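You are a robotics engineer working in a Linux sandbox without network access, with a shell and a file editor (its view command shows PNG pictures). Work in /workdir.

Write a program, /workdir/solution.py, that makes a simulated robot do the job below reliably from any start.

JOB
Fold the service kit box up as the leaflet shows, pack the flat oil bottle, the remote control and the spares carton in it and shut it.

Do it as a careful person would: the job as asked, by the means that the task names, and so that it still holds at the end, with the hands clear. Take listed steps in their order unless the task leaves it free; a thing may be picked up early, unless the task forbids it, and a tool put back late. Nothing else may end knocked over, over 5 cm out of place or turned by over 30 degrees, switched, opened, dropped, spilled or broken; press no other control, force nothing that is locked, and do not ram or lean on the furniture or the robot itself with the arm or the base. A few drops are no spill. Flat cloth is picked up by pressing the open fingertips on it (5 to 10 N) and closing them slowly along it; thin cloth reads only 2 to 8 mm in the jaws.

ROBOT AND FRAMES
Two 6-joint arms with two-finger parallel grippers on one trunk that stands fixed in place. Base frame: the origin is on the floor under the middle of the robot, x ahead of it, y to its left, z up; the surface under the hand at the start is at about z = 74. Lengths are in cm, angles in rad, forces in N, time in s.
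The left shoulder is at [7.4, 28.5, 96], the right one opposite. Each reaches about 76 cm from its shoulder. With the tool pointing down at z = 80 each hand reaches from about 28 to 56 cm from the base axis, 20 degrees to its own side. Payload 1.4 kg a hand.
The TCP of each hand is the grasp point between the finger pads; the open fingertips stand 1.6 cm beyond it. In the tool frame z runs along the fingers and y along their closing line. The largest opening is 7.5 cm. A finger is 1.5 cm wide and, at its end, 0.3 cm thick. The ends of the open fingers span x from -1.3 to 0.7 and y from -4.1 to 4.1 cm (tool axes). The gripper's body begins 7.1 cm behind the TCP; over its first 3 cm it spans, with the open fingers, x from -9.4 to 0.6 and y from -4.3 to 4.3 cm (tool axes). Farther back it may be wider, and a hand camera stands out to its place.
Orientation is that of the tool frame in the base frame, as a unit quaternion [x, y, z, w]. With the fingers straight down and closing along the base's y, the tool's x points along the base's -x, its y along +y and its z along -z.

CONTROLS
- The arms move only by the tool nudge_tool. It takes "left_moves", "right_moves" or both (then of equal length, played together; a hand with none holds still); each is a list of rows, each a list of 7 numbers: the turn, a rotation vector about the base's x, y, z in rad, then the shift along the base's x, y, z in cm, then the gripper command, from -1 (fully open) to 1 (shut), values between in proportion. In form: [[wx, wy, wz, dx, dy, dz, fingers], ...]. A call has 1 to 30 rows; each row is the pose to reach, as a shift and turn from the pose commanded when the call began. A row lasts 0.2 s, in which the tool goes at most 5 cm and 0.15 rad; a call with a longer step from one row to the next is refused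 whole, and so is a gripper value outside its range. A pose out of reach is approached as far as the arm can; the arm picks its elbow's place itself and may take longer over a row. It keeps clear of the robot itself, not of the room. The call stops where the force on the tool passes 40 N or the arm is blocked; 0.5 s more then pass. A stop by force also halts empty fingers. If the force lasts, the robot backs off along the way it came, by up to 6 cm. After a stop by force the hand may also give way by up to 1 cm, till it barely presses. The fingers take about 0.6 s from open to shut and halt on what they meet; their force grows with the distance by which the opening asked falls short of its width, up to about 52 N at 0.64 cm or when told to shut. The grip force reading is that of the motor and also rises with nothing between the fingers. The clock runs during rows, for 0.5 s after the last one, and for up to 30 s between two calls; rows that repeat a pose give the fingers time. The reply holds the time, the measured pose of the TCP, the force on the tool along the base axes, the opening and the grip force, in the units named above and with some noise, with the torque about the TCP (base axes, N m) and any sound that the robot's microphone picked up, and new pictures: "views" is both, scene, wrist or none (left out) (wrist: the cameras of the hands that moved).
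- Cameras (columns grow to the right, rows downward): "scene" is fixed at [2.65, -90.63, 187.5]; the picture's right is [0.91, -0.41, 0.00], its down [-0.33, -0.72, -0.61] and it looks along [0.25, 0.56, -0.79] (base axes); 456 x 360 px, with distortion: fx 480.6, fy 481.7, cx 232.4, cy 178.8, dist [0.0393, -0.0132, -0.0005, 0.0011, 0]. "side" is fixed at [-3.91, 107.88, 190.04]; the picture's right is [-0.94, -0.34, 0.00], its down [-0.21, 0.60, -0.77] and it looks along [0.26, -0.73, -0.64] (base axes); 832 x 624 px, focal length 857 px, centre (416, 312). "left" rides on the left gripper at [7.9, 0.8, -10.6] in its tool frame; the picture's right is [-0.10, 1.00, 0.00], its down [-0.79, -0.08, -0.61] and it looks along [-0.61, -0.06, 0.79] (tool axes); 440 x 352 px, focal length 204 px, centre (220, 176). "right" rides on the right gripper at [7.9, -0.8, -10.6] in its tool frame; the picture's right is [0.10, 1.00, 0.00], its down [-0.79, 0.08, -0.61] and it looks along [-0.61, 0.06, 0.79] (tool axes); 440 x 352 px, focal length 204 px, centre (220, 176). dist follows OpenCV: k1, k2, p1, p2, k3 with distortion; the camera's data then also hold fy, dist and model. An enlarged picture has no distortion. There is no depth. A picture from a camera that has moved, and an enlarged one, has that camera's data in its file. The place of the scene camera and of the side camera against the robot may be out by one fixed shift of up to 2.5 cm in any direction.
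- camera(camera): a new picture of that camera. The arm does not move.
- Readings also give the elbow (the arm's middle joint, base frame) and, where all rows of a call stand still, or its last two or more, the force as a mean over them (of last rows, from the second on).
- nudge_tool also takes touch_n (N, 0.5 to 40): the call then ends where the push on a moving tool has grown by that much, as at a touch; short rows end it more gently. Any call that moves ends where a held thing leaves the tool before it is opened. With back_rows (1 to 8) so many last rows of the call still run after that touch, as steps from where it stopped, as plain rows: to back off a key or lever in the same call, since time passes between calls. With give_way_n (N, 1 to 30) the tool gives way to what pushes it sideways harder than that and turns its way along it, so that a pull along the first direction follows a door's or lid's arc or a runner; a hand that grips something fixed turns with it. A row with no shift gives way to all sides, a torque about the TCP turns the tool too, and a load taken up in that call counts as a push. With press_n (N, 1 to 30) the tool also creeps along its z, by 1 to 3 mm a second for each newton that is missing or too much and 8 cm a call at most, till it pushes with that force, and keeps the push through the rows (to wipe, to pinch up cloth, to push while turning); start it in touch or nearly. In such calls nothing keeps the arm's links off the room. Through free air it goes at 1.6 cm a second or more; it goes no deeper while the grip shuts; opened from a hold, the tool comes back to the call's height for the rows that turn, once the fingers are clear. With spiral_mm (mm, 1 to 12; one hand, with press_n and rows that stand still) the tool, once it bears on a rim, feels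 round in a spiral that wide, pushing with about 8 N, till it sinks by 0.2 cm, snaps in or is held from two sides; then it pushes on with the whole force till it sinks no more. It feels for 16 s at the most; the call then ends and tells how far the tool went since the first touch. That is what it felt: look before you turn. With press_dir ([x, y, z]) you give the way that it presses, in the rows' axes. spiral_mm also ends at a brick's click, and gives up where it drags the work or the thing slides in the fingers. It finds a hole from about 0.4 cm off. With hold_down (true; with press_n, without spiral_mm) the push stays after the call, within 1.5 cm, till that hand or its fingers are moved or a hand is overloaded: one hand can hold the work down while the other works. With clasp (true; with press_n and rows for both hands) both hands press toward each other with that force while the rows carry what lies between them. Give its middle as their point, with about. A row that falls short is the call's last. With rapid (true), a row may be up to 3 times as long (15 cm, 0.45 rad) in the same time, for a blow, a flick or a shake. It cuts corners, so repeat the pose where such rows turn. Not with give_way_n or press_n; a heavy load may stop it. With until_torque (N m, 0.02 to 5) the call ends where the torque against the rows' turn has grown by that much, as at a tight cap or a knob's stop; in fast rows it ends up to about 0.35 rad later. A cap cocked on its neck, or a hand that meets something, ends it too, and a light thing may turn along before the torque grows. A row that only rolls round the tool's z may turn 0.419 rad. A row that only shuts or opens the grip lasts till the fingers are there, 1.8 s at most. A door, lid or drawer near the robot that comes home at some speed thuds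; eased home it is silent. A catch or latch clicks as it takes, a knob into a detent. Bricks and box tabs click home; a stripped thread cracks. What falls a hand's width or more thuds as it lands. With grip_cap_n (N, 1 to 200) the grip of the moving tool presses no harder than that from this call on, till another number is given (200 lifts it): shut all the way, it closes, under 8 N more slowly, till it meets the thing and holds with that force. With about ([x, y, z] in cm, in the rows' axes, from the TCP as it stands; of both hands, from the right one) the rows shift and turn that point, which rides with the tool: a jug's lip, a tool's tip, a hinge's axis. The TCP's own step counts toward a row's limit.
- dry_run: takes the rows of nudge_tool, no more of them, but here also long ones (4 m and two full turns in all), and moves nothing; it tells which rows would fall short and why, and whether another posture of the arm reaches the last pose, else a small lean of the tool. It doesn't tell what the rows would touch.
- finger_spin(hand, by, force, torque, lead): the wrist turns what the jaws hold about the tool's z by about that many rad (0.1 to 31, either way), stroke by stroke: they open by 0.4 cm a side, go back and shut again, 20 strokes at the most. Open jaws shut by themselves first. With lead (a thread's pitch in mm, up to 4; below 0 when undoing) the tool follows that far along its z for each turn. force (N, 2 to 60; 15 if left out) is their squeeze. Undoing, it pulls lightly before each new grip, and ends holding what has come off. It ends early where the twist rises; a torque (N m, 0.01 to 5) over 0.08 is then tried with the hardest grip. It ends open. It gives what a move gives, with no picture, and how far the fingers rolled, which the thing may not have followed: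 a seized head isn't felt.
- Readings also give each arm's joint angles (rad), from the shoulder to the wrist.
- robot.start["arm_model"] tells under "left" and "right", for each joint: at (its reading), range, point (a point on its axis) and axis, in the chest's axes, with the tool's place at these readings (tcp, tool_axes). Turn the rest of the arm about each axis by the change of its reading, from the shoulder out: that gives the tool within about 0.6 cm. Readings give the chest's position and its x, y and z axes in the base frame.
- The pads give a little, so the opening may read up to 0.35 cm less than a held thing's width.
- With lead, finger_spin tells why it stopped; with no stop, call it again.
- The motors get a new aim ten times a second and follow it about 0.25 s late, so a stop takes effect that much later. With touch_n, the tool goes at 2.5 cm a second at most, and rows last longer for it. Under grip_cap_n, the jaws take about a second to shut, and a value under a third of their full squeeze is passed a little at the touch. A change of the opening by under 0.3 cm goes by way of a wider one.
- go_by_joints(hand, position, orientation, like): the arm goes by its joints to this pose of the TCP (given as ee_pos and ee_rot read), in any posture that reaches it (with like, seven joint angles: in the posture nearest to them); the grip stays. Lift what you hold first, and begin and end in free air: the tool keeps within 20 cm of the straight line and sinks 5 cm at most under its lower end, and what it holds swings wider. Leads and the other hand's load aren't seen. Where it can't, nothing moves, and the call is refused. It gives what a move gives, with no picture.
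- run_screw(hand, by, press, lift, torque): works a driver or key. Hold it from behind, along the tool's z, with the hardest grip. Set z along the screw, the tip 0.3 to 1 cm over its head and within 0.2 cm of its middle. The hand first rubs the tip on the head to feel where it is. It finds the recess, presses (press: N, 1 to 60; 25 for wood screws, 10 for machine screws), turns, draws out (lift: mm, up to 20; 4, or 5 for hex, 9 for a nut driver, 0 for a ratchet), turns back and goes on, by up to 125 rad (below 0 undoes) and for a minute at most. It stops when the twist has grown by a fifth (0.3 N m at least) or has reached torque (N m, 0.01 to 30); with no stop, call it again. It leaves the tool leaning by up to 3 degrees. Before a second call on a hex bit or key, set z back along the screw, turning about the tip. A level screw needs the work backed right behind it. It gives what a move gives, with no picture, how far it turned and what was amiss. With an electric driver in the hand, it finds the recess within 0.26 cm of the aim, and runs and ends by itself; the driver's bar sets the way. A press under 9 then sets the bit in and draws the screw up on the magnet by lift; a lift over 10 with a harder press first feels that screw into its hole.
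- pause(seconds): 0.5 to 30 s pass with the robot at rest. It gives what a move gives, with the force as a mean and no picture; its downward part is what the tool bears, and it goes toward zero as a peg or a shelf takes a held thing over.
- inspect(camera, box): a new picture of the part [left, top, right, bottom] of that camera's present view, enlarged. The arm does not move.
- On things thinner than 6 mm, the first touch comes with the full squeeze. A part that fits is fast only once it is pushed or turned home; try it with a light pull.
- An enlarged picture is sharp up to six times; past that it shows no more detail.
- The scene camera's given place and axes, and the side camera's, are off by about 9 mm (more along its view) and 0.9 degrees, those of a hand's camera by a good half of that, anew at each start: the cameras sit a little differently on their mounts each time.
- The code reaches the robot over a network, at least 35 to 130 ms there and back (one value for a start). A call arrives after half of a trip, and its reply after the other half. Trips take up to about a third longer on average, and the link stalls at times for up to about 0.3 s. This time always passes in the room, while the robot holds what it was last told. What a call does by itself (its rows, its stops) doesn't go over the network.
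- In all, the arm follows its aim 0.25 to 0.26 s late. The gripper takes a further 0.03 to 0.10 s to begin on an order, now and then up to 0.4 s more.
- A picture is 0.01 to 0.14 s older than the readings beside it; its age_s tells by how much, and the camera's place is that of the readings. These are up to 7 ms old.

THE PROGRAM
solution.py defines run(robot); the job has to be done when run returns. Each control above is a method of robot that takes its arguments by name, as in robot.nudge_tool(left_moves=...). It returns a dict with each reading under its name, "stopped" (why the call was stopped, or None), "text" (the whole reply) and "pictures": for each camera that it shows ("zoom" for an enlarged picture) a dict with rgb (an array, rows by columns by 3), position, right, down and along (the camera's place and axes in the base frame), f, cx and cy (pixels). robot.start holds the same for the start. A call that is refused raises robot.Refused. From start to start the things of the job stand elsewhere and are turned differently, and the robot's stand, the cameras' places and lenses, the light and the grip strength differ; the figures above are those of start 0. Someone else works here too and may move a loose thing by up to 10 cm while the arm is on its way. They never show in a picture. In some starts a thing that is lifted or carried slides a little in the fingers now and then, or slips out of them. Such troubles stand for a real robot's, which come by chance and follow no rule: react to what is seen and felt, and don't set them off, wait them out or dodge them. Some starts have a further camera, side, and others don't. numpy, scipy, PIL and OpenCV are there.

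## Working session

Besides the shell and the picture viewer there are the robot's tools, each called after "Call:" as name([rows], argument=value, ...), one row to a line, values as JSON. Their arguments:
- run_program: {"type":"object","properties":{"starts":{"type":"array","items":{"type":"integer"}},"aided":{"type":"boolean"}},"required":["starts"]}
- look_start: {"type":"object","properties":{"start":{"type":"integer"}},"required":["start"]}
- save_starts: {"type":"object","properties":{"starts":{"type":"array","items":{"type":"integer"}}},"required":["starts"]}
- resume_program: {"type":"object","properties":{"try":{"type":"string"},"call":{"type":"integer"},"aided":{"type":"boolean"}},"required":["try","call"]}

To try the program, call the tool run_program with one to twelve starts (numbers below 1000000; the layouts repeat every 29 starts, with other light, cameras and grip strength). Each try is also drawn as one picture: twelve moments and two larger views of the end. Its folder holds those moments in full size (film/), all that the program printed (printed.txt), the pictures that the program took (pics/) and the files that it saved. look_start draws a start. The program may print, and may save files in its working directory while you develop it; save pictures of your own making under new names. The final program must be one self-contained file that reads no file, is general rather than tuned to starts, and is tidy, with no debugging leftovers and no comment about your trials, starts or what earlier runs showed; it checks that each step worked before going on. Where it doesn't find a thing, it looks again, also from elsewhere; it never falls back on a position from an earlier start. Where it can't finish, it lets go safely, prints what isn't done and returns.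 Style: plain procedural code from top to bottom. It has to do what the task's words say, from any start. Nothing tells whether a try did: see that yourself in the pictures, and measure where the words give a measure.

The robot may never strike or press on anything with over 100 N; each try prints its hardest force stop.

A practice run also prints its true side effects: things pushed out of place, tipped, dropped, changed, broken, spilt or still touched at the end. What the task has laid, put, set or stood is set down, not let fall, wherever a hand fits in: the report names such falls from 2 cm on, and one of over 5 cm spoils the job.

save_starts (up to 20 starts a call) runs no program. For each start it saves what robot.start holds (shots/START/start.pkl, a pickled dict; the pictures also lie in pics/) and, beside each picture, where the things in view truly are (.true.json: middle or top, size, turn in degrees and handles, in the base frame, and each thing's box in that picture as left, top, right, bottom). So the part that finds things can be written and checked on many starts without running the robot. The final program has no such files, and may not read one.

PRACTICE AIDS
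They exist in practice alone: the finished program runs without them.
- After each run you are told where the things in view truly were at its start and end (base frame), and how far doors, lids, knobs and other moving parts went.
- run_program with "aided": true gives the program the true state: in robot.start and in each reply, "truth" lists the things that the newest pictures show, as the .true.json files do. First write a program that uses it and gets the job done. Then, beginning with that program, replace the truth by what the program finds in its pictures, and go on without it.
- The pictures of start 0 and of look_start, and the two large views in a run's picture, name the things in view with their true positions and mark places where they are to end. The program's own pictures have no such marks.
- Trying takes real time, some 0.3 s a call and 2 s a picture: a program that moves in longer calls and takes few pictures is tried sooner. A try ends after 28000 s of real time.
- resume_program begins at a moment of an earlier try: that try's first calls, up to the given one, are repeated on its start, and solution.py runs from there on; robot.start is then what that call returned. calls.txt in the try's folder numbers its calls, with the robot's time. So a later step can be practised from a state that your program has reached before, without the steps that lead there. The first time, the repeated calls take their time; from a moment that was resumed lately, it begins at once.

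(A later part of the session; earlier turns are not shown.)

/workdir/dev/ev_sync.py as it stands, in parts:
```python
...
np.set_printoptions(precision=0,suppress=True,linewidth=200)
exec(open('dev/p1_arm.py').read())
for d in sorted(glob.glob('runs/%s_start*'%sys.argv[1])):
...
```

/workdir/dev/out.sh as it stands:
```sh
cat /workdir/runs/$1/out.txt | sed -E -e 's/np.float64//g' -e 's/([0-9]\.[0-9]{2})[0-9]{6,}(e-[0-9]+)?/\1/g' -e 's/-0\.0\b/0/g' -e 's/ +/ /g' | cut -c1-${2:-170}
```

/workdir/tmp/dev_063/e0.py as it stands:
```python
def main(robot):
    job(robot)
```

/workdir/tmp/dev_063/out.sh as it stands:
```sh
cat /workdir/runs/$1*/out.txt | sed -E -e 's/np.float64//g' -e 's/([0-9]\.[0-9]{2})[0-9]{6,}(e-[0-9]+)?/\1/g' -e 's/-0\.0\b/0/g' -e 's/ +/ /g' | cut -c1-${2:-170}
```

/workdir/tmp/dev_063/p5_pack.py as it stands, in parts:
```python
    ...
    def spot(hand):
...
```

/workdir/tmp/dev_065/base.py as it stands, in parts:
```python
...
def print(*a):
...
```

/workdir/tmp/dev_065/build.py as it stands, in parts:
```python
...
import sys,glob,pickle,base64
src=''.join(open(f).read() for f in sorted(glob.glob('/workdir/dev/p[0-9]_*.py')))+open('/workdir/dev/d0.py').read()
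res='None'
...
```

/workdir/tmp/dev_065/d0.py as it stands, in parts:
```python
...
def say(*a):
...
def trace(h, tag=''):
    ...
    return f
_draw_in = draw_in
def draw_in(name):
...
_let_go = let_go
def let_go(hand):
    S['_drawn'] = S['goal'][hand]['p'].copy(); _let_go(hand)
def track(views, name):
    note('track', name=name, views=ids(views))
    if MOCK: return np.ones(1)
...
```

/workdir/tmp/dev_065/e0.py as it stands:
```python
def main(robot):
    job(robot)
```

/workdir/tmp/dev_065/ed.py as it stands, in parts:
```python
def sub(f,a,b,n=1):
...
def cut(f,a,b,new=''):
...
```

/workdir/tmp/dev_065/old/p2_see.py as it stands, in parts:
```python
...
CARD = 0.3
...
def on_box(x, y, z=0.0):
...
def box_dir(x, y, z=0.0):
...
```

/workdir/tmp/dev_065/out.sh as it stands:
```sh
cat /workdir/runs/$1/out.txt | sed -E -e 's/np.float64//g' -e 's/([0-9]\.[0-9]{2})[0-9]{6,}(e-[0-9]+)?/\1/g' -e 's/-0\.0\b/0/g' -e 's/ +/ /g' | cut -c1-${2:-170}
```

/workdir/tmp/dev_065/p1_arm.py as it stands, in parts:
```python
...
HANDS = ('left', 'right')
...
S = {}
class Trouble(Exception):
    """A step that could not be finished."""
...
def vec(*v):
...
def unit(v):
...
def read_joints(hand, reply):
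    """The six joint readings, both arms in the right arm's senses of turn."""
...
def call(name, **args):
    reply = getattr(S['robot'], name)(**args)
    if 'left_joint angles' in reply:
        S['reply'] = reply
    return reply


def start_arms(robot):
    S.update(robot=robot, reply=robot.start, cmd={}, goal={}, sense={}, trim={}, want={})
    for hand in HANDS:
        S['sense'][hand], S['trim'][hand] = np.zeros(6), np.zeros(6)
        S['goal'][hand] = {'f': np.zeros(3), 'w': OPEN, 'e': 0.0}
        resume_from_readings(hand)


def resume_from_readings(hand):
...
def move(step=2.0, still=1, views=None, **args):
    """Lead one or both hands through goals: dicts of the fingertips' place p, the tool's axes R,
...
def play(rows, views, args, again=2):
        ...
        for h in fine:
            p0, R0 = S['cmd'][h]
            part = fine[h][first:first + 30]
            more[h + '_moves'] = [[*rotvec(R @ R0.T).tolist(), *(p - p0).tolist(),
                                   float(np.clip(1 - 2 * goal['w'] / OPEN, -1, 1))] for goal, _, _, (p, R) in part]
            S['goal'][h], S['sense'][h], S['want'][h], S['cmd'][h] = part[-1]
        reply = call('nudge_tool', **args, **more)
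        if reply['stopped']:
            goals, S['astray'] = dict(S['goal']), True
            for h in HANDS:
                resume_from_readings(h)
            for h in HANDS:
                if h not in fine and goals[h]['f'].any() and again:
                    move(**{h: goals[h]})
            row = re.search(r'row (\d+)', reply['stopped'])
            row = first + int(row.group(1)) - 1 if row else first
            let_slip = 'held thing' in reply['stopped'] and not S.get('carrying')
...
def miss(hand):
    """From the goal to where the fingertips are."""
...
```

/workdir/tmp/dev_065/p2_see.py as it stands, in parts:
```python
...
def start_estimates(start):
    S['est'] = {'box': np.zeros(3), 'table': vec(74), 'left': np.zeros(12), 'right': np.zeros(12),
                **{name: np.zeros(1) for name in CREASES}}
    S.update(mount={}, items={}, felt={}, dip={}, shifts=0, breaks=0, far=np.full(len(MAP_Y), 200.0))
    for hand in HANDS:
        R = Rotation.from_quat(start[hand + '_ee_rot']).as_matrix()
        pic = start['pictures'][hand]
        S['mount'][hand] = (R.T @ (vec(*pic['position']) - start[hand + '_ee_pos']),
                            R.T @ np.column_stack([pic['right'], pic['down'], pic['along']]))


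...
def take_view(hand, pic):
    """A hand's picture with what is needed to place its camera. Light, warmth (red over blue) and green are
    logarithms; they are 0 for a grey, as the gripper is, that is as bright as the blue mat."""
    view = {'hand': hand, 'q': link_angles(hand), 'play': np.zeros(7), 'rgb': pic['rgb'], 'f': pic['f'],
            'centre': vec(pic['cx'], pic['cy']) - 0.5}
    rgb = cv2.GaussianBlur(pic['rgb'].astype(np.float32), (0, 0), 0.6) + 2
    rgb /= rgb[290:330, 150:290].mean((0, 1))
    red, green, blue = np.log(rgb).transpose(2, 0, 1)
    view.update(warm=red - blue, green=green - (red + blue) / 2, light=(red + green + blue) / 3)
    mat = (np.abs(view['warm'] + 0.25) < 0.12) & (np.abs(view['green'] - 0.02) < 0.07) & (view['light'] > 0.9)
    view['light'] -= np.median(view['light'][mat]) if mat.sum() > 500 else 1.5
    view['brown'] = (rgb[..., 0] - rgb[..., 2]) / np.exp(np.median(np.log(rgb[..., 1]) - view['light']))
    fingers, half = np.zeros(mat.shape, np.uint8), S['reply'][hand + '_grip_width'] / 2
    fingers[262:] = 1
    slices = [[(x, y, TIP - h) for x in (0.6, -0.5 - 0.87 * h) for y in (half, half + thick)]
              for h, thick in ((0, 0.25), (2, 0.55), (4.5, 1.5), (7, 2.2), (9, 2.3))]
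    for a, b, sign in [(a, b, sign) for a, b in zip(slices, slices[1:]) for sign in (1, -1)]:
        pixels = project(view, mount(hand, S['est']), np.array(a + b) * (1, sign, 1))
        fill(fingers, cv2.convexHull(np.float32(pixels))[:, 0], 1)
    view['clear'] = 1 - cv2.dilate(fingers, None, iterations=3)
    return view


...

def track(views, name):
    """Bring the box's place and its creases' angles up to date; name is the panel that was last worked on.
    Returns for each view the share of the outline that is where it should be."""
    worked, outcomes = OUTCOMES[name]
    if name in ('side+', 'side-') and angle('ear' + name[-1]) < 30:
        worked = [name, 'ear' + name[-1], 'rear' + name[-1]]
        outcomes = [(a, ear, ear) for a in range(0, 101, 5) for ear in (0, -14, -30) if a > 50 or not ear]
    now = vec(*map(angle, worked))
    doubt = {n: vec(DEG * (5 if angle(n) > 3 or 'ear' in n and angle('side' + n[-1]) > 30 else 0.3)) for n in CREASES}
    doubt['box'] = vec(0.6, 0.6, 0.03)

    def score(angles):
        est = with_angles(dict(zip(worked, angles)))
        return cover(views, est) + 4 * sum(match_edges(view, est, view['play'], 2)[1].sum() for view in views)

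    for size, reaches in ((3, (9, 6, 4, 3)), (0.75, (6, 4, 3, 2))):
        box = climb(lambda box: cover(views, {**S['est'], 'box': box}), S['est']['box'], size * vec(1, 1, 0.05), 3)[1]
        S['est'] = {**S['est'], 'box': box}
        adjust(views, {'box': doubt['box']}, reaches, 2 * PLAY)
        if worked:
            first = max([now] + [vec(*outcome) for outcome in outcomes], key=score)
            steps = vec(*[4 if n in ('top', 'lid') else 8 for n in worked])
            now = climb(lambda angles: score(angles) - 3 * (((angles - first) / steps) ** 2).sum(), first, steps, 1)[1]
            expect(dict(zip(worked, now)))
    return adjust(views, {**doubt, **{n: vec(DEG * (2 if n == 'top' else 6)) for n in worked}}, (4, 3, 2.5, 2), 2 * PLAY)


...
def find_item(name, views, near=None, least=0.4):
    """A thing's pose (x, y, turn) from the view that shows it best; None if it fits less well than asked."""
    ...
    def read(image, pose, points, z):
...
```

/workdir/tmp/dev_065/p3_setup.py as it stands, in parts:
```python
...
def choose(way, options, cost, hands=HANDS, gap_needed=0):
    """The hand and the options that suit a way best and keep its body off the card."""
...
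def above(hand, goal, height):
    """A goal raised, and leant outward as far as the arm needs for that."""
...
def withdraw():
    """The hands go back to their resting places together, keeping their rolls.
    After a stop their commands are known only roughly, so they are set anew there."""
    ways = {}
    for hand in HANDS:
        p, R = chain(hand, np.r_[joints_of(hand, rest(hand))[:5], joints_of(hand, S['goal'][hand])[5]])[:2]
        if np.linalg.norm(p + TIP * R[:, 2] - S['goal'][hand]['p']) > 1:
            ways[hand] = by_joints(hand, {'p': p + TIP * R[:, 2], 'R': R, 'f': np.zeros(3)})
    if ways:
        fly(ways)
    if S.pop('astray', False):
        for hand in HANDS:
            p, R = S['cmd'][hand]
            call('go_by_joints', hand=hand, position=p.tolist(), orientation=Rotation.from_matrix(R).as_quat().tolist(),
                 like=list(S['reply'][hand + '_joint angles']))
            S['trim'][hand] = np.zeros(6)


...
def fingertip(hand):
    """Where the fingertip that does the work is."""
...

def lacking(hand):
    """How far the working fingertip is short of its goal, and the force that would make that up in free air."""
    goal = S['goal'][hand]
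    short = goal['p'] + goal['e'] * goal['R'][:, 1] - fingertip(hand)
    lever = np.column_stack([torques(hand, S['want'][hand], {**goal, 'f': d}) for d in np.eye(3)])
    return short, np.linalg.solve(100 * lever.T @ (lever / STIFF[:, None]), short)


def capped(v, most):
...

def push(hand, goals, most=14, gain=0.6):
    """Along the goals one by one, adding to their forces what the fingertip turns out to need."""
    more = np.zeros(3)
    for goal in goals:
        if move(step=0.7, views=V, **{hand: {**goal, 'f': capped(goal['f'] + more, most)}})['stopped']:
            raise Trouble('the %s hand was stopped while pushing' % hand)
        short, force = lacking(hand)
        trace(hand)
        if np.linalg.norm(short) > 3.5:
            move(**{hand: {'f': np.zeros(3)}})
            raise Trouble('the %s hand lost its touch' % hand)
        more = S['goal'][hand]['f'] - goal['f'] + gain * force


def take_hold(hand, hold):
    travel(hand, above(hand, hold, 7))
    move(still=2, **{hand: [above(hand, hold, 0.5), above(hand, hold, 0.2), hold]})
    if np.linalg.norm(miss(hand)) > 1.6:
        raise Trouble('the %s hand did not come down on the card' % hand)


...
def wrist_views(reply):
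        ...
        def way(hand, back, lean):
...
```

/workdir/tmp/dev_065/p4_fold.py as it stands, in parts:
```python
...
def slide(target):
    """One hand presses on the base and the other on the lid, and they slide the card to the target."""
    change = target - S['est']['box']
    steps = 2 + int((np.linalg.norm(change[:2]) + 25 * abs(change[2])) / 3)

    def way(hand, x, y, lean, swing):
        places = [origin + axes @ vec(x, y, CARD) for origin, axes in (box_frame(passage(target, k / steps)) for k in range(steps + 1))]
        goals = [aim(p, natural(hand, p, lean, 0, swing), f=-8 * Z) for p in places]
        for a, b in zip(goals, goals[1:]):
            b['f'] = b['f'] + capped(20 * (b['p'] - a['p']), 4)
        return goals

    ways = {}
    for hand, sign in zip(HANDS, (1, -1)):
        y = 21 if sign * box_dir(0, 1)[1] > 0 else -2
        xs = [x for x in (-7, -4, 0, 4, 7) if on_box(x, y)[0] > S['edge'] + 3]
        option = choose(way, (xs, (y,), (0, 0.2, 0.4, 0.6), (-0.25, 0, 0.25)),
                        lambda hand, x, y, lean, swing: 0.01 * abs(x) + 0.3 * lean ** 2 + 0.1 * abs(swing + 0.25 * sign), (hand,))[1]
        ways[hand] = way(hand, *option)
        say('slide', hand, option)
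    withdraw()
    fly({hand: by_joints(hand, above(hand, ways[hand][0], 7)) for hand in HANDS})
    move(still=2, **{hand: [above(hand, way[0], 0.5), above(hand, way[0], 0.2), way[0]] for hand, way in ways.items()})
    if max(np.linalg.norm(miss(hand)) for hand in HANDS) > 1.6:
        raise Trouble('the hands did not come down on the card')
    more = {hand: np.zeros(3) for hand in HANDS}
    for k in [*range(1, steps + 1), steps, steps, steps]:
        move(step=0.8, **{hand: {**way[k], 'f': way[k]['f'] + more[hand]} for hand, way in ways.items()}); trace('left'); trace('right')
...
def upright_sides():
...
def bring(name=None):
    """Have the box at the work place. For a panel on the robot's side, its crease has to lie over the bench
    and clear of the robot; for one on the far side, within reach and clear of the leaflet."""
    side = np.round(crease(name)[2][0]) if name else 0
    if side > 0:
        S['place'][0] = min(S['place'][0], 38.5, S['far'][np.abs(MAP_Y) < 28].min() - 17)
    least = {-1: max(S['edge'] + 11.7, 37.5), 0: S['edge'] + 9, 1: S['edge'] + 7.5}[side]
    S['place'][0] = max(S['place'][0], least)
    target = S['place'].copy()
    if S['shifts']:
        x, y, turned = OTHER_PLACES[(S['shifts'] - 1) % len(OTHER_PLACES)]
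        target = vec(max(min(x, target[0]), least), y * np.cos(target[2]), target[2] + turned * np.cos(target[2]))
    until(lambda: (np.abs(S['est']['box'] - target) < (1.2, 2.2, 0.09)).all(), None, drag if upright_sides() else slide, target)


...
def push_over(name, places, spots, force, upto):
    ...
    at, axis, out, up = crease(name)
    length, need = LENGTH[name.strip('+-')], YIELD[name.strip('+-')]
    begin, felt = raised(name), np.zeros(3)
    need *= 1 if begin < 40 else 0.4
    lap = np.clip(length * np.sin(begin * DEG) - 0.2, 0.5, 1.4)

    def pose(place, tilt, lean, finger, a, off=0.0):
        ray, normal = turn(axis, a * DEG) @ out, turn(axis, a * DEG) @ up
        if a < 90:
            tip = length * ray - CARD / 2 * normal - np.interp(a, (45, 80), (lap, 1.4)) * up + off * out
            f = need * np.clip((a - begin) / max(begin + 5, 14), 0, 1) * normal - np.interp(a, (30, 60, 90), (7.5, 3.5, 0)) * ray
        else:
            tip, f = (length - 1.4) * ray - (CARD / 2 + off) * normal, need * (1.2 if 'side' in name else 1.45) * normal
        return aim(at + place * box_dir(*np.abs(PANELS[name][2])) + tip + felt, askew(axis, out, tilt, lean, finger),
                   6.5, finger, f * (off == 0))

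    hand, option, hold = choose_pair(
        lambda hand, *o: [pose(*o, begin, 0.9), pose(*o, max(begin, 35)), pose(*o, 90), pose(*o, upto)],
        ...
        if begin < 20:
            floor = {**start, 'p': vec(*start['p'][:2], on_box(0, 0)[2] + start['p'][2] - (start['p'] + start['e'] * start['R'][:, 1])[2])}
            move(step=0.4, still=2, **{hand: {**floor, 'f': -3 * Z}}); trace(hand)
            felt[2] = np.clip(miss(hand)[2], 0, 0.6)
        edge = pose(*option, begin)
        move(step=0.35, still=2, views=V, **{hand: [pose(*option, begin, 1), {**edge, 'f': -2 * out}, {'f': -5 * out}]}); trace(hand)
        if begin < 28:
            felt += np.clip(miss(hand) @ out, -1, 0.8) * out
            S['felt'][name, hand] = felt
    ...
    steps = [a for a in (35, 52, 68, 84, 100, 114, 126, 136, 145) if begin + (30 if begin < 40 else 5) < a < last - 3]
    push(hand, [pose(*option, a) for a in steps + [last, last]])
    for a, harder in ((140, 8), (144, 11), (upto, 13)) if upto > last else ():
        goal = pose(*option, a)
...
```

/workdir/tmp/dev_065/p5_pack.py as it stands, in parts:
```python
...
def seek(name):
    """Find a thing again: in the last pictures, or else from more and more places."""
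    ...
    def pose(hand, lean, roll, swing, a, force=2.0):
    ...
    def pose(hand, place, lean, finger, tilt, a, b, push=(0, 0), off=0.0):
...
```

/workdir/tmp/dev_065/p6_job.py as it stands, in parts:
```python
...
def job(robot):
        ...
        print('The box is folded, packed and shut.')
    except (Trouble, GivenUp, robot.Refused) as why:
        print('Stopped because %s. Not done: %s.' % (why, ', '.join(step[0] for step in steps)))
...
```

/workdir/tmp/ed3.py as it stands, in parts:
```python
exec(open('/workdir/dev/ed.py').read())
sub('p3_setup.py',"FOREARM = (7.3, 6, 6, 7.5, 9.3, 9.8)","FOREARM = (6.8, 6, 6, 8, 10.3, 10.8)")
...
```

```bash
cd /workdir; sh dev/out.sh 065_start2 170 | cut -c1-150 | head -90; grep -hE "slide (left|right)|place" runs/065_start*/out.txt | head -70 | tr '\n' ';' | cut -c1-3000
```

```text
[4] blank True [41.27 -7.69 -0.4 ] [40.8 -7.7 -0.4]
[16] layout 2 gauge [-0.22 -0.48 -0.02] [74.09] agree [0.91 0.8 0.9 0.9 0.88 0.92 0.79 0.91 0.94 0.82]
[16] item oil bottle [ 50.18 -32.47 1.27] err [ 0.13 -0.32 -0.02] 
[16] item remote control [ 64.35 -14.05 2.03] err [-0.7 1.47 -0.01] 
[16] item spares carton [33.4 39.2 2.85] err [-0.02 0.34 -0.01] 
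[18] SEEN t=66 [0.95 0.95] [40.7 -8.24 -0.42] err [ 0.12 -0.06 -0. ] 
[18] place [38. -9. -0.] edge 24.0 far 59.0
[18] slide left (0, 21, 0.2, -0.25)
[18] slide right (0, -2, 0, 0.25)
[22] L -2.5,20.6,0.3 miss 0.4,0.2,0.1 tilt 12,-14 w 0.0 42N f -4,-1,-8 F 5,1,7 box [40.2, -7.9, 74.1] -21.0 t0
[22] R -0.2,-2.3,0.3 miss -0.2,-0.5,0.1 tilt -12,8 w 0.0 42N f -2,-4,-8 F 2,3,7 
[23] L -5.1,20.0,0.3 miss 0.5,0.1,0.1 tilt 12,-15 w 0.0 42N f -4,-1,-8 F 5,1,8 box [39.4, -8.1, 74.1] -18.0 t0
[23] R -0.3,-2.6,0.3 miss -0.6,-0.7,0.1 tilt -13,7 w 0.0 43N f -2,-3,-8 F 2,3,8 
[24] L -7.5,19.1,0.3 miss 0.2,0.1,0.1 tilt 12,-15 w 0.0 42N f -5,-2,-8 F 6,2,7 box [38.9, -8.2, 74.1] -16.0 t0
[24] R -0.5,-2.8,0.3 miss -0.7,-0.7,0.1 tilt -13,7 w 0.0 42N f -1,-2,-8 F 3,4,7 
[25] L -9.9,18.0,0.3 miss 0.0,0.1,0.1 tilt 11,-15 w 0.0 42N f -5,-2,-8 F 6,3,7 box [38.6, -8.2, 74.1] -15.0 t0
[25] R -0.6,-3.0,0.3 miss -0.7,-0.6,0.0 tilt -13,7 w 0.0 42N f -1,-1,-8 F 1,2,7 
[26] L -10.3,17.7,0.3 miss 0.0,0.1,0.1 tilt 11,-15 w 0.0 42N f -4,-3,-8 F 4,3,8 
[26] R -1.0,-3.3,0.3 miss -0.4,-0.2,0.1 tilt -12,8 w 0.0 42N f -1,-0,-8 F 2,2,7 
[27] L -10.6,17.4,0.3 miss -0.1,0.1,0.1 tilt 10,-15 w 0.0 43N f -4,-3,-8 F 4,4,7 box [38.6, -8.3, 74.1] -15.0 t0
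[27] R -1.4,-3.6,0.3 miss -0.1,0.0,0.1 tilt -12,9 w 0.0 43N f -1,-0,-8 F 1,1,8 
[30] SEEN t=94 [0.91 0.95] [38.34 -8.7 -0.28] err [-0.03 0.04 -0. ] 
[30] slide left (0, 21, 0, -0.25)
[30] slide right (0, -2, 0, 0.25)
[34] L -2.2,20.8,0.3 miss 0.7,-0.1,0 tilt -1,-14 w 0.0 42N f -4,-0,-8 F 6,0,8 box [38.5, -8.3, 74.1] -14.0 t0
[34] R 0.1,-2.1,0.3 miss -0.2,-0.1,0.1 tilt -10,10 w 0.0 43N f 3,-2,-8 F -5,2,9 
[35] L -4.4,20.4,0.3 miss 0.3,0.1,0.1 tilt -2,-14 w 0.0 42N f -5,-1,-8 F 5,1,7 box [38.5, -8.3, 74.1] -13.0 t0
[35] R 0.3,-2.1,0.3 miss -0.4,-0.2,0.0 tilt -11,9 w 0.0 42N f 3,-1,-8 F -6,0,8 
[36] L -5.9,19.9,0.3 miss 0.2,0.1,0.0 tilt -3,-14 w 0.0 42N f -5,-1,-8 F 5,2,8 box [38.4, -8.3, 74.1] -13.0 t0
[36] R 0.4,-2.2,0.3 miss -0.4,-0.1,0.1 tilt -11,9 w 0.0 42N f 2,-1,-8 F -3,0,10 
[37] L -6.0,19.8,0.3 miss 0.2,0.2,0 tilt -3,-14 w 0.0 42N f -2,-2,-8 F 3,2,8 
[37] R 0.3,-2.3,0.3 miss -0.3,0.0,0.1 tilt -11,10 w 0.0 42N f -0,-1,-8 F 1,3,10 
[40] SEEN t=115 [0.91 0.95] [38.11 -8.69 -0.24] err [-0.06 0.04 -0. ] 
[40] slide left (0, 21, 0, -0.25)
[40] slide right (0, -2, 0, 0.25)
[44] L -1.9,20.8,0.3 miss 1.1,0.1,0 tilt -1,-14 w 0.0 42N f -4,-0,-8 F 7,-0,8 box [38.4, -8.3, 74.1] -12.0 t0
[44] R 0.2,-2.1,0.3 miss -0.2,-0.3,0.0 tilt -11,9 w 0.0 43N f 3,-1,-8 F -6,0,10 
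[45] L -3.8,20.5,0.3 miss -0.2,0.1,0.0 tilt -4,-14 w 0.0 42N f -5,-1,-8 F 6,-1,7 box [38.3, -8.3, 74.1] -11.0 t0
[45] R 0.3,-2.1,0.3 miss -0.3,-0.2,0.0 tilt -11,10 w 0.0 42N f 4,-1,-8 F -5,1,8 
[46] L -5.0,20.2,0.3 miss -0.2,0.1,0.0 tilt -4,-14 w 0.0 42N f -5,-1,-8 F 5,1,7 
[46] R 0.5,-2.2,0.3 miss -0.3,-0.1,0.0 tilt -11,10 w 0.0 42N f 3,-1,-8 F -6,0,8 
[47] L -5.0,20.1,0.3 miss -0.2,0.1,-0.1 tilt -4,-14 w 0.0 42N f -1,-2,-8 F -1,3,6 
[47] R 0.4,-2.3,0.3 miss -0.2,0.1,0.1 tilt -11,10 w 0.0 42N f 1,-1,-8 F 0,3,10 
[50] SEEN t=137 [0.91 0.94] [38.01 -8.67 -0.21] err [-0.06 0.06 -0. ] 
[50] slide left (0, 21, 0, -0.25)
[50] slide right (0, -2, 0, 0.25)
[54] L -2.2,20.8,0.3 miss 0.9,0.0,0.0 tilt -2,-14 w 0.0 42N f -4,-0,-8 F 6,1,6 
[54] R 0.2,-2.1,0.3 miss -0.2,-0.2,0.1 tilt -10,10 w 0.0 42N f 4,-2,-8 F -5,0,7 
[55] L -4.3,20.3,0.3 miss 0.3,0.1,0.0 tilt -3,-14 w 0.0 42N f -5,-1,-8 F 5,1,7 box [38.3, -8.4, 74.1] -9.0 t0
[55] R 0.5,-2.2,0.3 miss -0.3,-0.2,0.1 tilt -10,10 w 0.0 42N f 4,-1,-8 F -5,1,6 
[56] L -4.3,20.2,0.3 miss 0.1,0.1,-0.1 tilt -3,-13 w 0.0 42N f -1,-2,-8 F -1,3,6 
[56] R 0.5,-2.3,0.3 miss -0.2,0.0,0.1 tilt -10,10 w 0.0 42N f 1,-2,-8 F 1,3,11 
[59] SEEN t=158 [0.92 0.93] [38.09 -8.78 -0.17] err [0.02 0.06 0. ] 
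[59] slide left (0, 21, 0, -0.25)
[59] slide right (0, -2, 0, 0.25)
[63] L -1.8,20.8,0.3 miss 0.6,0.0,0 tilt -3,-14 w 0.0 42N f -4,-0,-8 F 5,0,7 
[63] R 0.2,-2.1,0.3 miss -0.2,-0.3,0.1 tilt -10,10 w 0.0 42N f 3,-1,-8 F -5,1,9 
[64] L -3.7,20.5,0.3 miss 0.5,0.1,0 tilt -3,-14 w 0.0 41N f -5,-1,-8 F 5,1,7 box [38.3, -8.4, 74.1] -8.0 t0
[64] R 0.3,-2.1,0.3 miss -0.3,-0.2,0.0 tilt -10,11 w 0.0 42N f 3,-1,-8 F -5,2,8 
[65] L -3.7,20.5,0.3 miss 0.5,0.1,0 tilt -3,-13 w 0.0 42N f -1,-2,-8 F 2,3,7 
[65] R 0.3,-2.2,0.3 miss -0.1,0.0,0.1 tilt -10,11 w 0.0 42N f 0,-1,-8 F 2,2,9 
[66] L -3.7,20.5,0.3 miss 0.4,0.1,0 tilt -4,-13 w 0.0 42N f -2,-2,-8 F 1,3,6 
[66] R 0.3,-2.2,0.3 miss -0.1,0.0,0.1 tilt -10,11 w 0.0 42N f 0,-1,-8 F 1,2,10 
[69] SEEN t=180 [0.91 0.95] [38.01 -8.84 -0.16] err [ 0.04 -0.01 -0. ] 
[69] STOPPED slide did not work
[73] END 184.7
[18] place [38.    9.    3.14] edge 23.0 far 62.5;[18] slide left (0, -2, 0, -0.25);[18] slide right (0, 21, 0, 0.25);[34] slide left (0, -2, 0, -0.25);[34] slide right (0, 21, 0, 0.25);[45] slide left (0, -2, 0, -0.25);[45] slide right (0, 21, 0, 0.25);[55] slide left (0, -2, 0, -0.25);[55] slide right (0, 21, 0, 0.25);[88] slide left (0, -2, 0, -0.25);[88] slide right (0, 21, 0, 0.25);[18] place [41. -9. -0.] edge 29.0 far 70.0;[18] slide left (-4, 21, 0.4, -0.25);[18] slide right (0, -2, 0, 0.25);[34] slide left (0, 21, 0, -0.25);[34] slide right (0, -2, 0, 0.25);[18] place [ 38. -11.  -0.] edge 18.5 far 62.0;[18] slide left (0, 21, 0.4, -0.25);[18] slide right (0, -2, 0, 0.25);[33] slide left (0, 21, 0, -0.25);[33] slide right (0, -2, 0, 0.25);[18] place [40.5 -7.   0. ] edge 28.5 far 70.5;[18] slide left (0, 21, 0, -0.25);[18] slide right (0, -2, 0, 0.25);[18] place [38. -9. -0.] edge 24.0 far 59.0;[18] slide left (0, 21, 0.2, -0.25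);[18] slide right (0, -2, 0, 0.25);[30] slide left (0, 21, 0, -0.25);[30] slide right (0, -2, 0, 0.25);[40] slide left (0, 21, 0, -0.25);[40] slide right (0, -2, 0, 0.25);[50] slide left (0, 21, 0, -0.25);[50] slide right (0, -2, 0, 0.25);[59] slide left (0, 21, 0, -0.25);[59] slide right (0, -2, 0, 0.25);[18] place [ 42. -11.   0.] edge 33.5 far 71.0;[18] slide left (0, 21, 0, -0.25);[18] slide right (0, -2, 0.2, 0.25);[32] slide left (0, 21, 0, -0.25);[32] slide right (0, -2, 0, 0.25);[42] slide left (0, 21, 0, -0.25);[42] slide right (0, -2, 0, 0.25);[68] slide left (0, 21, 0, -0.25);[68] slide right (0, -2, 0, 0.25);[18] place [42. -9. -0.] edge 30.0 far 72.0;[43] slide left (0, 21, 0.2, -0.25);[43] slide right (0, -2, 0.2, 0.25);[18] place [41.5 -9.   0. ] edge 29.5 far 73.0;[67] slide left (0, 21, 0, -0.25);[67] slide right (0, -2, 0.2, 0.25);[79] slide left (0, 21, 0, -0.25);[79] slide right (0, -2, 0, 0.25);[101] slide left (0, 21, 0, -0.25);[101] slide right (0, -2, 0, 0.25);[18] place [42. -9. -0.] edge 34.5 far 78.5;[33] slide left (0, 21, 0, -0.25);[33] slide right (0, -2, 0.2, 0.25);[26] place [41. -9. -0.] edge 29.0 far 73.5;[26] slide left (0, 21, 0, -0.25);[26] slide right (0, -2, 0, 0.25);[18] place [38. -9. -0.] edge 23.0 far 58.0;[37] slide left (0, 21, 0.2, -0.25);[37] slide right (0, -2, 0, 0.25);[67] slide left (0, 21, 0, -0.25);[67] slide right (0, -2, 0, 0.25);[18] place [38. -7.  0.] edge 24.5 far 64.5;[18] slide left (0, 21, 0, -0.25);[18] slide right (0, -2, 0, 0.25);[31] slide left (0, 21, 0, -0.25);[31] slide right (0, -2, 0, 0.25);
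```

```bash
cd /workdir; cat dev/ed.py; cat > /tmp/e.py <<'E'
exec(open('dev/ed.py').read())
sub('dev/p1_arm.py','''    reply = getattr(S['robot'], name)(**args)
    if 'left_joint''','''    try:
        reply = getattr(S['robot'], name)(**args)
    except S['robot'].Refused as why:
        for hand in HANDS:
            resume_from_readings(hand)
        raise Trouble('the robot refused a move (%s)' % why)
    if 'left_joint''')
sub('dev/p1_arm.py',"goals, S['astray'] = dict(S['goal']), True","goals = dict(S['goal'])")
sub('dev/p1_arm.py','''    S['trim'][hand] = np.zeros(6)
    S['goal'][hand] = {**S['goal'][hand], 'f': np.zeros(3)}''','''    S['trim'][hand], S['astray'][hand] = np.zeros(6), True
    S['goal'][hand] = {**S['goal'][hand], 'f': np.zeros(3)}''')
sub('dev/p1_arm.py',"sense={}, trim={}, want={})","sense={}, trim={}, want={}, astray={})")
sub('dev/p1_arm.py','''        S['sense'][hand], S['trim'][hand] = np.zeros(6), np.zeros(6)
''','''        S['sense'][hand] = np.zeros(6)
''')
sub('dev/p3_setup.py','''    After a stop their commands are known only roughly, so they are set anew there."""''','''    After a stop or a move that fell short, a command is known only roughly, so it is set anew there."""''')
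sub('dev/p3_setup.py','''    if S.pop('astray', False):
        for hand in HANDS:
            p, R = S['cmd'][hand]''','''    for hand in HANDS:
        off = S['want'][hand] + S['trim'][hand] - read_joints(hand, S['reply'])
        if S['astray'].pop(hand, False) or np.abs(off[:4]).max() > 0.02:
            p, R = S['cmd'][hand]''')
cut('dev/p3_setup.py','def push(hand, goals','def take_hold','''def push(hand, goals, most=14, gain=0.6, patience=0):
    """Along the goals one by one, adding to their forces what the fingertip turns out to need.
    With patience it pushes on harder where it sticks, so many times at most, and leaves out goals that it has passed."""
    more, goals, watchful = np.zeros(3), list(goals), patience > 0
    while goals:
        goal = goals.pop(0)
        if move(step=0.7, views=V, **{hand: {**goal, 'f': capped(goal['f'] + more, most)}})['stopped']:
            raise Trouble('the %s hand was stopped while pushing' % hand)
        short, force = lacking(hand)
        trace(hand)
        if np.linalg.norm(short) > 3.8:
            move(**{hand: {'f': np.zeros(3)}})
            raise Trouble('the %s hand lost its touch' % hand)
        more = S['goal'][hand]['f'] - goal['f'] + gain * force
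        if patience and short @ unit(goal['f']) > 0.45:
            goals, more, patience = [goal] + goals, more + 0.7 * unit(goal['f']), patience - 1
        while watchful and len(goals) > 2 and (working_tip(goals[0]) - fingertip(hand)) @ goals[0]['f'] < 0:
            goals.pop(0)


''')
sub('dev/p3_setup.py','''def lacking(hand):''','''def working_tip(goal):
    return goal['p'] + goal['e'] * goal['R'][:, 1]


def lacking(hand):''')
sub('dev/p3_setup.py',"short = goal['p'] + goal['e'] * goal['R'][:, 1] - fingertip(hand)","short = working_tip(goal) - fingertip(hand)")
f='dev/p4_fold.py'
sub(f,'''    need *= 1 if begin < 40 else 0.4
''','')
sub(f,'''        if a < 90:
            tip = length * ray - CARD / 2 * normal - np.interp(a, (45, 80), (lap, 1.4)) * up + off * out
            f = need * np.clip((a - begin) / max(begin + 5, 14), 0, 1) * normal - np.interp(a, (30, 60, 90), (7.5, 3.5, 0)) * ray
        else:
            tip, f = (length - 1.4) * ray - (CARD / 2 + off) * normal, need * (1.2 if 'side' in name else 1.45) * normal
''','''        f = need * np.clip((a - begin) / max(begin + 5, 14), 0, 1) * normal
        if a < 90:
            tip = length * ray - CARD / 2 * normal - np.interp(a, (45, 80), (lap, 1.4)) * up + off * out
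            f = f - np.interp(a, (30, 60, 90), (7.5, 3.5, 0)) * ray
        else:
            tip, f = (length - 1.4) * ray - (CARD / 2 + off) * normal, 1.2 * f + 0.1 * normal
''')
sub(f,'''            floor = {**start, 'p': vec(*start['p'][:2], on_box(0, 0)[2] + start['p'][2] - (start['p'] + start['e'] * start['R'][:, 1])[2])}
            move(step=0.4, still=2, **{hand: {**floor, 'f': -3 * Z}}); trace(hand)
''','''            floor = start['p'] + (on_box(0, 0) - working_tip(start)) * Z
            move(step=0.4, still=2, **{hand: {**start, 'p': floor, 'f': -3 * Z}}); trace(hand)
''')
sub(f,'''        if begin < 28:
''','''        if begin < 20 and miss(hand) @ out < -1.9:
            S['felt'][name, hand] = 0
            raise Trouble('the finger passed over the edge')
        if begin < 28:
''')
sub(f,'''    push(hand, [pose(*option, a) for a in steps + [last, last]])
''','''    push(hand, [pose(*option, a) for a in steps if a < 80])
    push(hand, [pose(*option, a) for a in steps + [last, last] if a > 80], patience=5)
''')
sub(f,'''        y = 21 if sign * box_dir(0, 1)[1] > 0 else -2
        xs = [x for x in (-7, -4, 0, 4, 7) if on_box(x, y)[0] > S['edge'] + 3]
        option = choose(way, (xs, (y,), (0, 0.2, 0.4, 0.6), (-0.25, 0, 0.25)),
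                        lambda hand, x, y, lean, swing: 0.01 * abs(x) + 0.3 * lean ** 2 + 0.1 * abs(swing + 0.25 * sign), (hand,))[1]
''','''        ys = (27, 21) if sign * box_dir(0, 1)[1] > 0 else (-12.5, -7, -2)
        spots = [(x, y) for x in (-7, -4, 0, 4, 7) for y in ys if on_box(x, y)[0] > S['edge'] + 3]
        option = choose(way, (spots, (0, 0.2, 0.4, 0.6), (-0.25, 0, 0.25)),
                        lambda hand, spot, lean, swing: 0.01 * abs(spot[0]) - 0.02 * abs(spot[1]) + 0.3 * lean ** 2
                        + 0.1 * abs(swing + 0.25 * sign), (hand,))[1]
''')
sub(f,'''    def way(hand, x, y, lean, swing):
        places = [origin + axes @ vec(x, y, CARD)''','''    def way(hand, spot, lean, swing):
        places = [origin + axes @ vec(*spot, CARD)''')
sub(f,'''"""One hand presses on the base and the other on the lid, and they slide the card to the target."""''','''"""The hands press on the two ends of the card and slide it to the target."""''')
sub(f,"drag if upright_sides() else slide, target)","drag if upright_sides() else slide, target,\n          tries=4, insist=False)")
sub(f,"say('slide', hand, option)","say('slide', hand, option[0], option[1:])")
f='dev/p5_pack.py'
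sub(f,'''    let_go(hand)
    withdraw()
    seek(name)
''','''    drawn = S['items'][name] + (goals[-1]['p'] - goals[0]['p']) * vec(1, 1, 0)
    views = wrist_views(move(views='wrist', **{hand: [{'f': np.zeros(3)}, above(hand, goals[-1], 8)]}))
    S['items'][name] = find_item(name, views, drawn)
''')
f='dev/p2_see.py'
sub(f,'''(view['light'] > 0.9)
    view['light'] -= np.median(view['light'][mat]) if mat.sum() > 500 else 1.5''','''(view['light'] > 0.55)
    view['light'] -= np.median(view['light'][mat]) if mat.sum() > 500 else np.percentile(view['light'][:262], 70)''')
sub('dev/p6_job.py',"except (Trouble, GivenUp, robot.Refused) as why:","except (Trouble, GivenUp) as why:")
cut('dev/d0.py','_draw_in = draw_in','def track(views','')
E
python3 /tmp/e.py; cat dev/mall.sh; grep -n "Refused" dev/*.py | head
```

```text
def sub(f,a,b,n=1):
    s=open('/workdir/dev/'+f).read(); assert s.count(a)>=1,(f,a); assert n!=1 or s.count(a)==1,(f,a,s.count(a)); open('/workdir/dev/'+f,'w').write(s.replace(a,b))
def cut(f,a,b,new=''):
    s=open('/workdir/dev/'+f).read(); i=s.index(a); j=s.index(b,i) if b else len(s); open('/workdir/dev/'+f,'w').write(s[:i]+new+s[j:])
cd /workdir
echo $@ | tr ' ' '\n' | OMP_NUM_THREADS=1 xargs -P2 -I{} sh -c 'python3 dev/mock.py {} > tmp/mock{}.txt 2>&1'
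for n in $@; do echo "== $n: $(grep -E 'TROUBLE|STOPPED|ARMS|Error|route|drag|draw|park|cpu' tmp/mock$n.txt | sed -E 's/^\[[0-9]+\] //; s/\(.*//; s/\[.*//' | uniq -c | sed -E 's/^ +1 //; s/^ +//' | tr '\n' ';' | cut -c1-330)"; done
dev/e3.py:8:        except robot.Refused as e: return 'REFUSED ' + str(e)
dev/mock.py:8:    class Refused(Exception): pass
dev/p6_job.py:68:    except (Trouble, GivenUp, robot.Refused) as why:Traceback (most recent call last):
  File "/tmp/e.py", line 2, in <module>
    sub('dev/p1_arm.py','''    reply = getattr(S['robot'], name)(**args)
    ~~~^^^^^^^^^^^^^^^^^^^^^^^^^^^^^^^^^^^^^^^^^^^^^^^^^^^^^^^^^^^^^^^^^
        if 'left_joint''','''    try:
        ^^^^^^^^^^^^^^^^^^^^^^^^^^^^^
    ...<4 lines>...
            raise Trouble('the robot refused a move (%s)' % why)
            ^^^^^^^^^^^^^^^^^^^^^^^^^^^^^^^^^^^^^^^^^^^^^^^^^^^^
        if 'left_joint''')
        ^^^^^^^^^^^^^^^^^^
  File "<string>", line 2, in sub
FileNotFoundError: [Errno 2] No such file or directory: '/workdir/dev/dev/p1_arm.py'
```

```bash
cd /workdir; sed -i "s#'dev/p#'p#g; s#'dev/d0#'d0#g" /tmp/e.py; python3 /tmp/e.py && python3 dev/build.py dev/e0.py && head -30 dev/ev_item.py; cat dev/mock.py | head -60
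```

```text
exec(open('/workdir/dev/vs.py').read())
import time
ims=[]; t=time.time(); n=0
for r in sys.argv[1:]:
  lm=notes(r,'map_bench')
  lm=[l for l in lm if l[2]['views']]
  if lm: vs=case(r,lm[0]); _map_bench(vs); keep={k:S[k] for k in('edge','far','free')}; print(r,'edge',S['edge'])
  for l in notes(r,'find_item'):
    name,near=l[2]['name'],l[2]['near']
    if not l[2]['views']: continue
    vs=case(r,l)
    if lm: S.update(keep)
    else: S['free']=true_free()
    S['_c']=[]; f=_find_item(name,vs,near); x=S['T'][name]; b=gauged(vec(*x['centre'][:2],np.radians(x['yaw']))); n+=1
    good=sorted([c for c in S['_c'] if np.linalg.norm(c[2][:2]-b[:2])<5],key=lambda c:-c[0])[:1]; bad=sorted([c for c in S['_c'] if np.linalg.norm(c[2][:2]-b[:2])>=5],key=lambda c:-c[0])[:1]
    if f is not None: d=f-b; d[2]=(d[2]+np.pi/2)%np.pi-np.pi/2
    print('  ',l[0],name[:3],None if f is None else d,*['%.2f %s'%(c[0],np.array(c[1])) for c in good],*['| false %.2f %s %s'%(c[0],np.array(c[1]),c[2][:2].round()) for c in bad if c[0]>.3])
    for c in bad:
        if c[0]>.3:
            v=c[3]; g=np.stack(np.meshgrid(np.arange(-6,6,.1),np.arange(-8,8,.1),[0]),-1)[:,:,0]@turn(Z,c[2][2]).T+vec(*c[2][:2],75); px=project(v,camera_pose(v,S['est']),g)
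            im=np.dstack([sample(v['rgb'][...,k],px) for k in(2,1,0)]); cv2.putText(im,'%s %.2f'%(name[:3],c[0]),(2,12),0,.45,(0,255,255)); ims.append(im)
print((time.time()-t)/n)
while len(ims)%10 or not ims: ims.append(np.zeros((160,120,3),'u1'))
cv2.imwrite('/workdir/tmp/a.png',np.vstack([np.hstack(ims[i:i+10]) for i in range(0,len(ims),10)]))
"""kinematic mock: python3 dev/mock.py start  (uses solution.py)"""
import sys,pickle,json,glob,os,time
sys.path.insert(0,'/workdir/dev')
from lay import layout
def load(path='/workdir/solution.py'):
    G={}; exec(compile(open(path).read(),path,'exec'),G); return G
class Mock:
    class Refused(Exception): pass
    def __init__(s,G,n):
        s.G=G; s.start=pickle.load(open('/workdir/shots/%d/start.pkl'%n,'rb')); s.start['truth']=list(layout(n).values()); s.r=dict(s.start); s.t=0; s.calls=0
    def nudge_tool(s,**k):
        G=s.G; np=G['np']; S=G['S']; r=dict(s.r); r['stopped']=None; r['text']='heard: click' if k.get('grip_cap_n')==14 else ''; r['truth']=[]; r['pictures']={}
        for h in G['HANDS']:
            if h+'_moves' in k:
                q=S['want'][h].copy(); w=S['goal'][h]['w']
                if k.get('grip_cap_n')==25 and S['goal'][h]['p'][2]<75.1 and abs(S['goal'][h]['R'][2,1])<.3: s.hold=h,(4.2 if h=='left' else 3.6)
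                if k.get('grip_cap_n')==200: s.hold=None
                if getattr(s,'hold',None) and s.hold[0]==h: w=s.hold[1]
                if h=='left': q=(q-[0,0,0,0,np.pi,0])*[-1,1,1,1,-1,-1]
                r[h+'_joint angles']=[q[0],q[1],0,*q[2:]]; r[h+'_grip_width']=round(w,2); n=len(k[h+'_moves']); r[h+'_finger_force']=10
                if k.get('views'): r['pictures'][h]={}
        s.t+=0.2*n+0.7; s.calls+=1; r['time_s']=s.t; s.r=r
        g=G['gap'](*[G['arm_balls'](h,S['goal'][h]) for h in G['HANDS']])
        if g<1: G['say']('ARMS',g)
        return r
    def go_by_joints(s,**k): return s.r
    def pause(s,seconds): s.t+=seconds; return s.r
    def inspect(s,**k): return {**s.r,'pictures':{'zoom':{}}}
    def camera(s,**k): return {**s.r,'pictures':{k['camera']:{}}}
if __name__=='__main__':
    d='/workdir/tmp/m%s'%sys.argv[1]; os.makedirs(d,exist_ok=True); os.chdir(d); open('out.txt','w').close()
    G=load(); G['MOCK']=True
    m=Mock(G,int(sys.argv[1]))
    if len(sys.argv)>2:
        L=pickle.load(open('/workdir/'+sys.argv[2]+'/log.pkl','rb')); m.r=[l for l in L if l[0]<=int(sys.argv[3]) and 'left_ee_pos' in l[3]][-1][3]; m.r['text']=''; m.r['pictures']={}; m.start=m.r
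    t=time.time(); G['run'](m); print(open('out.txt').read(), 'cpu %.1f'%(time.time()-t),'sim %.0f'%m.t,'calls',m.calls)
```

```bash
cd /workdir; cat dev/vs.py | head -30; (OMP_NUM_THREADS=1 timeout 500 python3 dev/ev_item.py runs/065_start13 runs/065_start3 runs/065_start4 2>&1 | cut -c1-100 | awk '{printf "%s; ", $0} END{print ""}' | sed 's/   */ /g' | cut -c1-6000) 
```

```text
"""offline vision helpers"""
import sys; sys.path.insert(0,'/workdir/dev')
exec(open('/workdir/dev/lg.py').read().split('STD=')[0])
import os
_L={}
def runlog(r):
    if r not in _L: _L[r]=load('/workdir/runs/'+r)
    return _L[r]
def notes(r,kind): return [l for l in runlog(r) if l[1]==kind]
def restore(l,r):
    S.clear(); S.update(pickle.loads(l[4]))
def get_view(r,n,cam):
    l=[l for l in runlog(r) if l[0]==n and l[3].get('pics')][0]
    key=cam if cam in l[3]['pics'] else 'zoom'
    pic=dict(l[3]['pics'][key]); pic['rgb']=np.ascontiguousarray(cv2.imread('/workdir/runs/%s/c%03d_%s.png'%(r,n,key))[:,:,::-1])
    keep=dict(S); S.clear(); S.update(pickle.loads(l[4])); S['reply']=l[3]
    v=_take_view(cam,pic); v['n']=n; S.clear(); S.update(keep); return v
def case(r,l):
    vs=[get_view(r,*v) for v in l[2]['views'] if v[1]!='scene']; restore(l,r); return vs
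def truth_est():
    T=S['T']; b=gauged(true_box(T)) if 'gauge' in S else true_box(T); b[2]=S['est']['box'][2]+(b[2]-S['est']['box'][2]+np.pi)%(2*np.pi)-np.pi
    return {**S['est'],'box':b,**{n:vec(T[n]['now']*DEG) for n in CREASES if n in T}}
def draw(v,est,play=None,k=2,col=(0,255,0),img=None):
    im=cv2.resize(v['rgb'][:,:,::-1],None,fx=k,fy=k,interpolation=cv2.INTER_CUBIC) if img is None else img
    pose=camera_pose(v,est,play)
    for name,(R,t) in panel_frames(est).items():
        P=np.c_[PANELS[name][3],np.zeros(len(PANELS[name][3]))]@R.T+t
        if (((P-pose[0])@pose[1])[:,2]>1).all(): cv2.polylines(im,[np.int32(((project(v,pose,P)+.5)*k-.5)*16)],True,col,1,cv2.LINE_AA,4)
    return im
from mont import mont
Traceback (most recent call last):; File "/workdir/dev/ev_item.py", line 5, in <module>; lm=notes(r,'map_bench'); File "<string>", line 9, in notes; File "<string>", line 7, in runlog; File "<string>", line 4, in load; FileNotFoundError: [Errno 2] No such file or directory: '/workdir/runs/runs/065_start13/log.pkl'; 
```

```bash
cd /workdir; sh dev/mall.sh 2 13 26 1; grep -h slide tmp/mock2.txt tmp/mock13.txt tmp/mock26.txt tmp/mock1.txt
```

```text
== 2: draw remote control right ;cpu 55.7 sim 1168 calls 441;
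== 13: 2 drag left ;draw remote control right ;cpu 55.7 sim 1201 calls 454;
== 26: park oil bottle ;park remote control ;4 drag left ;draw spares carton left ;cpu 60.4 sim 1351 calls 513;
== 1: cpu 60.9 sim 1137 calls 433;
[7] slide left (0, 27) (0.2, 0)
[7] slide right (0, -12.5) (0, 0.25)
[7] slide left (0, 27) (0, -0.25)
[7] slide right (0, -12.5) (0, 0.25)
[32] slide left (0, 27) (0, -0.25)
[32] slide right (-4, -12.5) (0.4, 0.25)
[7] slide left (0, -12.5) (0.2, -0.25)
[7] slide right (0, 27) (0, 0.25)
```

```bash
cd /workdir; (OMP_NUM_THREADS=1 timeout 500 python3 dev/ev_item.py 065_start13 065_start3 065_start4 2>&1 | cut -c1-100 | awk '{printf "%s; ", $0} END{print ""}' | sed 's/   */ /g' | cut -c1-6000)
```

```text
065_start13 edge 28.5; 16 oil [-0.19 -0.2 -0.01]; 16 rem [-0.8 1.67 0.02]; 16 spa [-0.45 0.63 0.04]; 515 oil [-0.65 -0.57 -0.02]; 516 oil [-0.3 -0.57 -0.02]; 529 oil [-0.13 0.27 -0.06]; 533 rem [-0.5 -0.33 0.06]; 534 rem [-0.45 -0.53 0.01]; 535 rem [-0.1 -0.53 0.1 ]; 541 rem [16.54 2.71 0.08]; 545 rem None; 553 rem [ 0.14 0.71 -0.09]; 556 rem [-0.76 -0.49 -0.01]; 560 rem [-0.21 -0.44 -0.03]; 561 rem [-0.16 -0.54 0.03]; 568 rem [-0.11 0.91 -0.04]; 571 rem [-0.56 -0.59 0.01]; 575 rem [-0.16 -0.39 -0.03]; 582 rem [ 0.09 0.71 -0.1 ]; 585 rem [-0.61 -0.49 -0.02]; 589 rem [-0.21 -0.39 0.02]; 065_start3 edge 29.5; 16 oil [-0.09 -0.38 0.05]; 16 rem [-0.83 -0.63 -0.03]; 16 spa [-0.16 0.24 -0.02]; 20 oil [-0.33 -0.01 -0.02]; 21 oil [ 0.16 -0.03 0.05]; 31 oil [-0.3 -0.46 0.06]; 35 rem [ 0.22 -0.33 -0.03]; 36 rem None; 44 rem None; 47 rem [-0.74 -0.39 -0. ]; 51 rem [-0.24 -0.19 0.02]; 52 rem [-0.09 -0.14 0.01]; 64 rem [-0.69 -0.4 -0.01]; 745 oil [-0.3 -0.33 0.01]; 746 oil [-0.05 -0.15 0.02]; 757 oil [-0.23 0.28 0.07]; 762 rem [-0.54 -0.3 -0.01]; 763 rem [-0.34 -0.55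 -0.02]; 775 rem [-0.32 0.03 0.04]; 779 spa [-0.06 0.24 -0.01]; 780 spa [ 0.44 0.49 -0.01]; 793 spa [-0.14 -0.57 0.02]; 065_start4 edge 34.5; 16 oil [-0.25 -0.63 0.04]; 16 rem [-0.88 1.08 0.02]; 16 spa [-0.08 0.23 0.04]; 20 oil [-0.5 0.06 -0.02]; 21 oil [-0.3 0.06 -0.02]; 31 oil [-0.72 -0.8 0.02]; 564 oil [-0.82 -0.8 0.02]; 565 oil [-0.57 -1.05 0.02]; 580 oil None; 583 oil [-0.23 -0.91 -0.01]; 588 oil [-0.7 -0.66 0.01]; 589 oil [-0.41 -0.81 -0.02]; 603 oil [-0.43 0.45 0.02]; 608 rem [-0.63 -0.37 0.01]; 609 rem [-0.28 -0.37 -0. ]; 617 rem [18.35 9.61 0.11]; 622 rem None; 630 rem [-0.6 -0.89 0.04]; 634 rem [-0.3 -0.74 -0.02]; 635 rem [-0.05 -0.59 -0.02]; 648 rem [-0.22 0.38 -0. ]; 652 spa [-0.03 0.53 -0.01]; 653 spa [ 0.17 0.63 -0.01]; 665 spa [-0.11 -0.81 0.05]; 1.3050463306370066; 
```

```bash
cd /workdir; sh dev/out.sh 065_start3 170 | awk -F'[][]' '$2>=31 && $2<=53'; python3 - <<'E'
import cv2,glob,numpy as np
fs=sorted(glob.glob('/workdir/runs/065_start3/c035_*.png')+glob.glob('/workdir/runs/065_start3/c036_*.png')+glob.glob('/workdir/runs/065_start3/c052_*.png'))
print(fs); cv2.imwrite('/workdir/tmp/a.png',np.hstack([cv2.imread(f) for f in fs]))
E
```

```text
[31] R -15.1,-36.6,9.5 miss 0.0,0,0.1 tilt 0,-0 w 4.84 0N f 0,0,0 F 1,-0,-1 
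[31] item oil bottle [ 39.25 -40.13 1.62] err [-0.3 -0.46 0.06] 
[33] SEEN t=94 [0.95 0.95] [47.7 -1.13 0.2 ] err [-0.02 -0.03 -0. ] 
[33] park remote control [ 36. -50. 0.]
[33] carry remote control right (1, 1, 0, 0)
[35] item remote control [ 57.85 -25.95 0.17] err [ 0.22 -0.33 -0.03] 
[36] item remote control None true [ 52.64 -26.76 -2.85] NONE
[36] TROUBLE the remote control is not where it was
[44] SEEN t=122 [0.95 0.95] [47.7 -1.08 0.2 ] err [-0.03 0.02 -0. ] 
[44] item remote control None true [ 52.64 -26.76 -2.85] NONE
[47] item remote control [ 51.9 -27.15 0.29] err [-0.74 -0.39 -0. ] 
[49] SEEN t=139 [0.95 0.95] [47.68 -1.11 0.2 ] err [-0.04 -0.01 -0. ] 
[49] park remote control [ 36. -50. 0.]
[49] carry remote control right (1, 1, 0, 0)
[51] item remote control [ 52.4 -26.95 0.31] err [-0.24 -0.19 0.02] 
[52] item remote control [ 52.55 -26.9 0.26] err [-0.09 -0.14 -0.03] 
['/workdir/runs/065_start3/c035_right.png', '/workdir/runs/065_start3/c036_right.png', '/workdir/runs/065_start3/c052_right.png']
```

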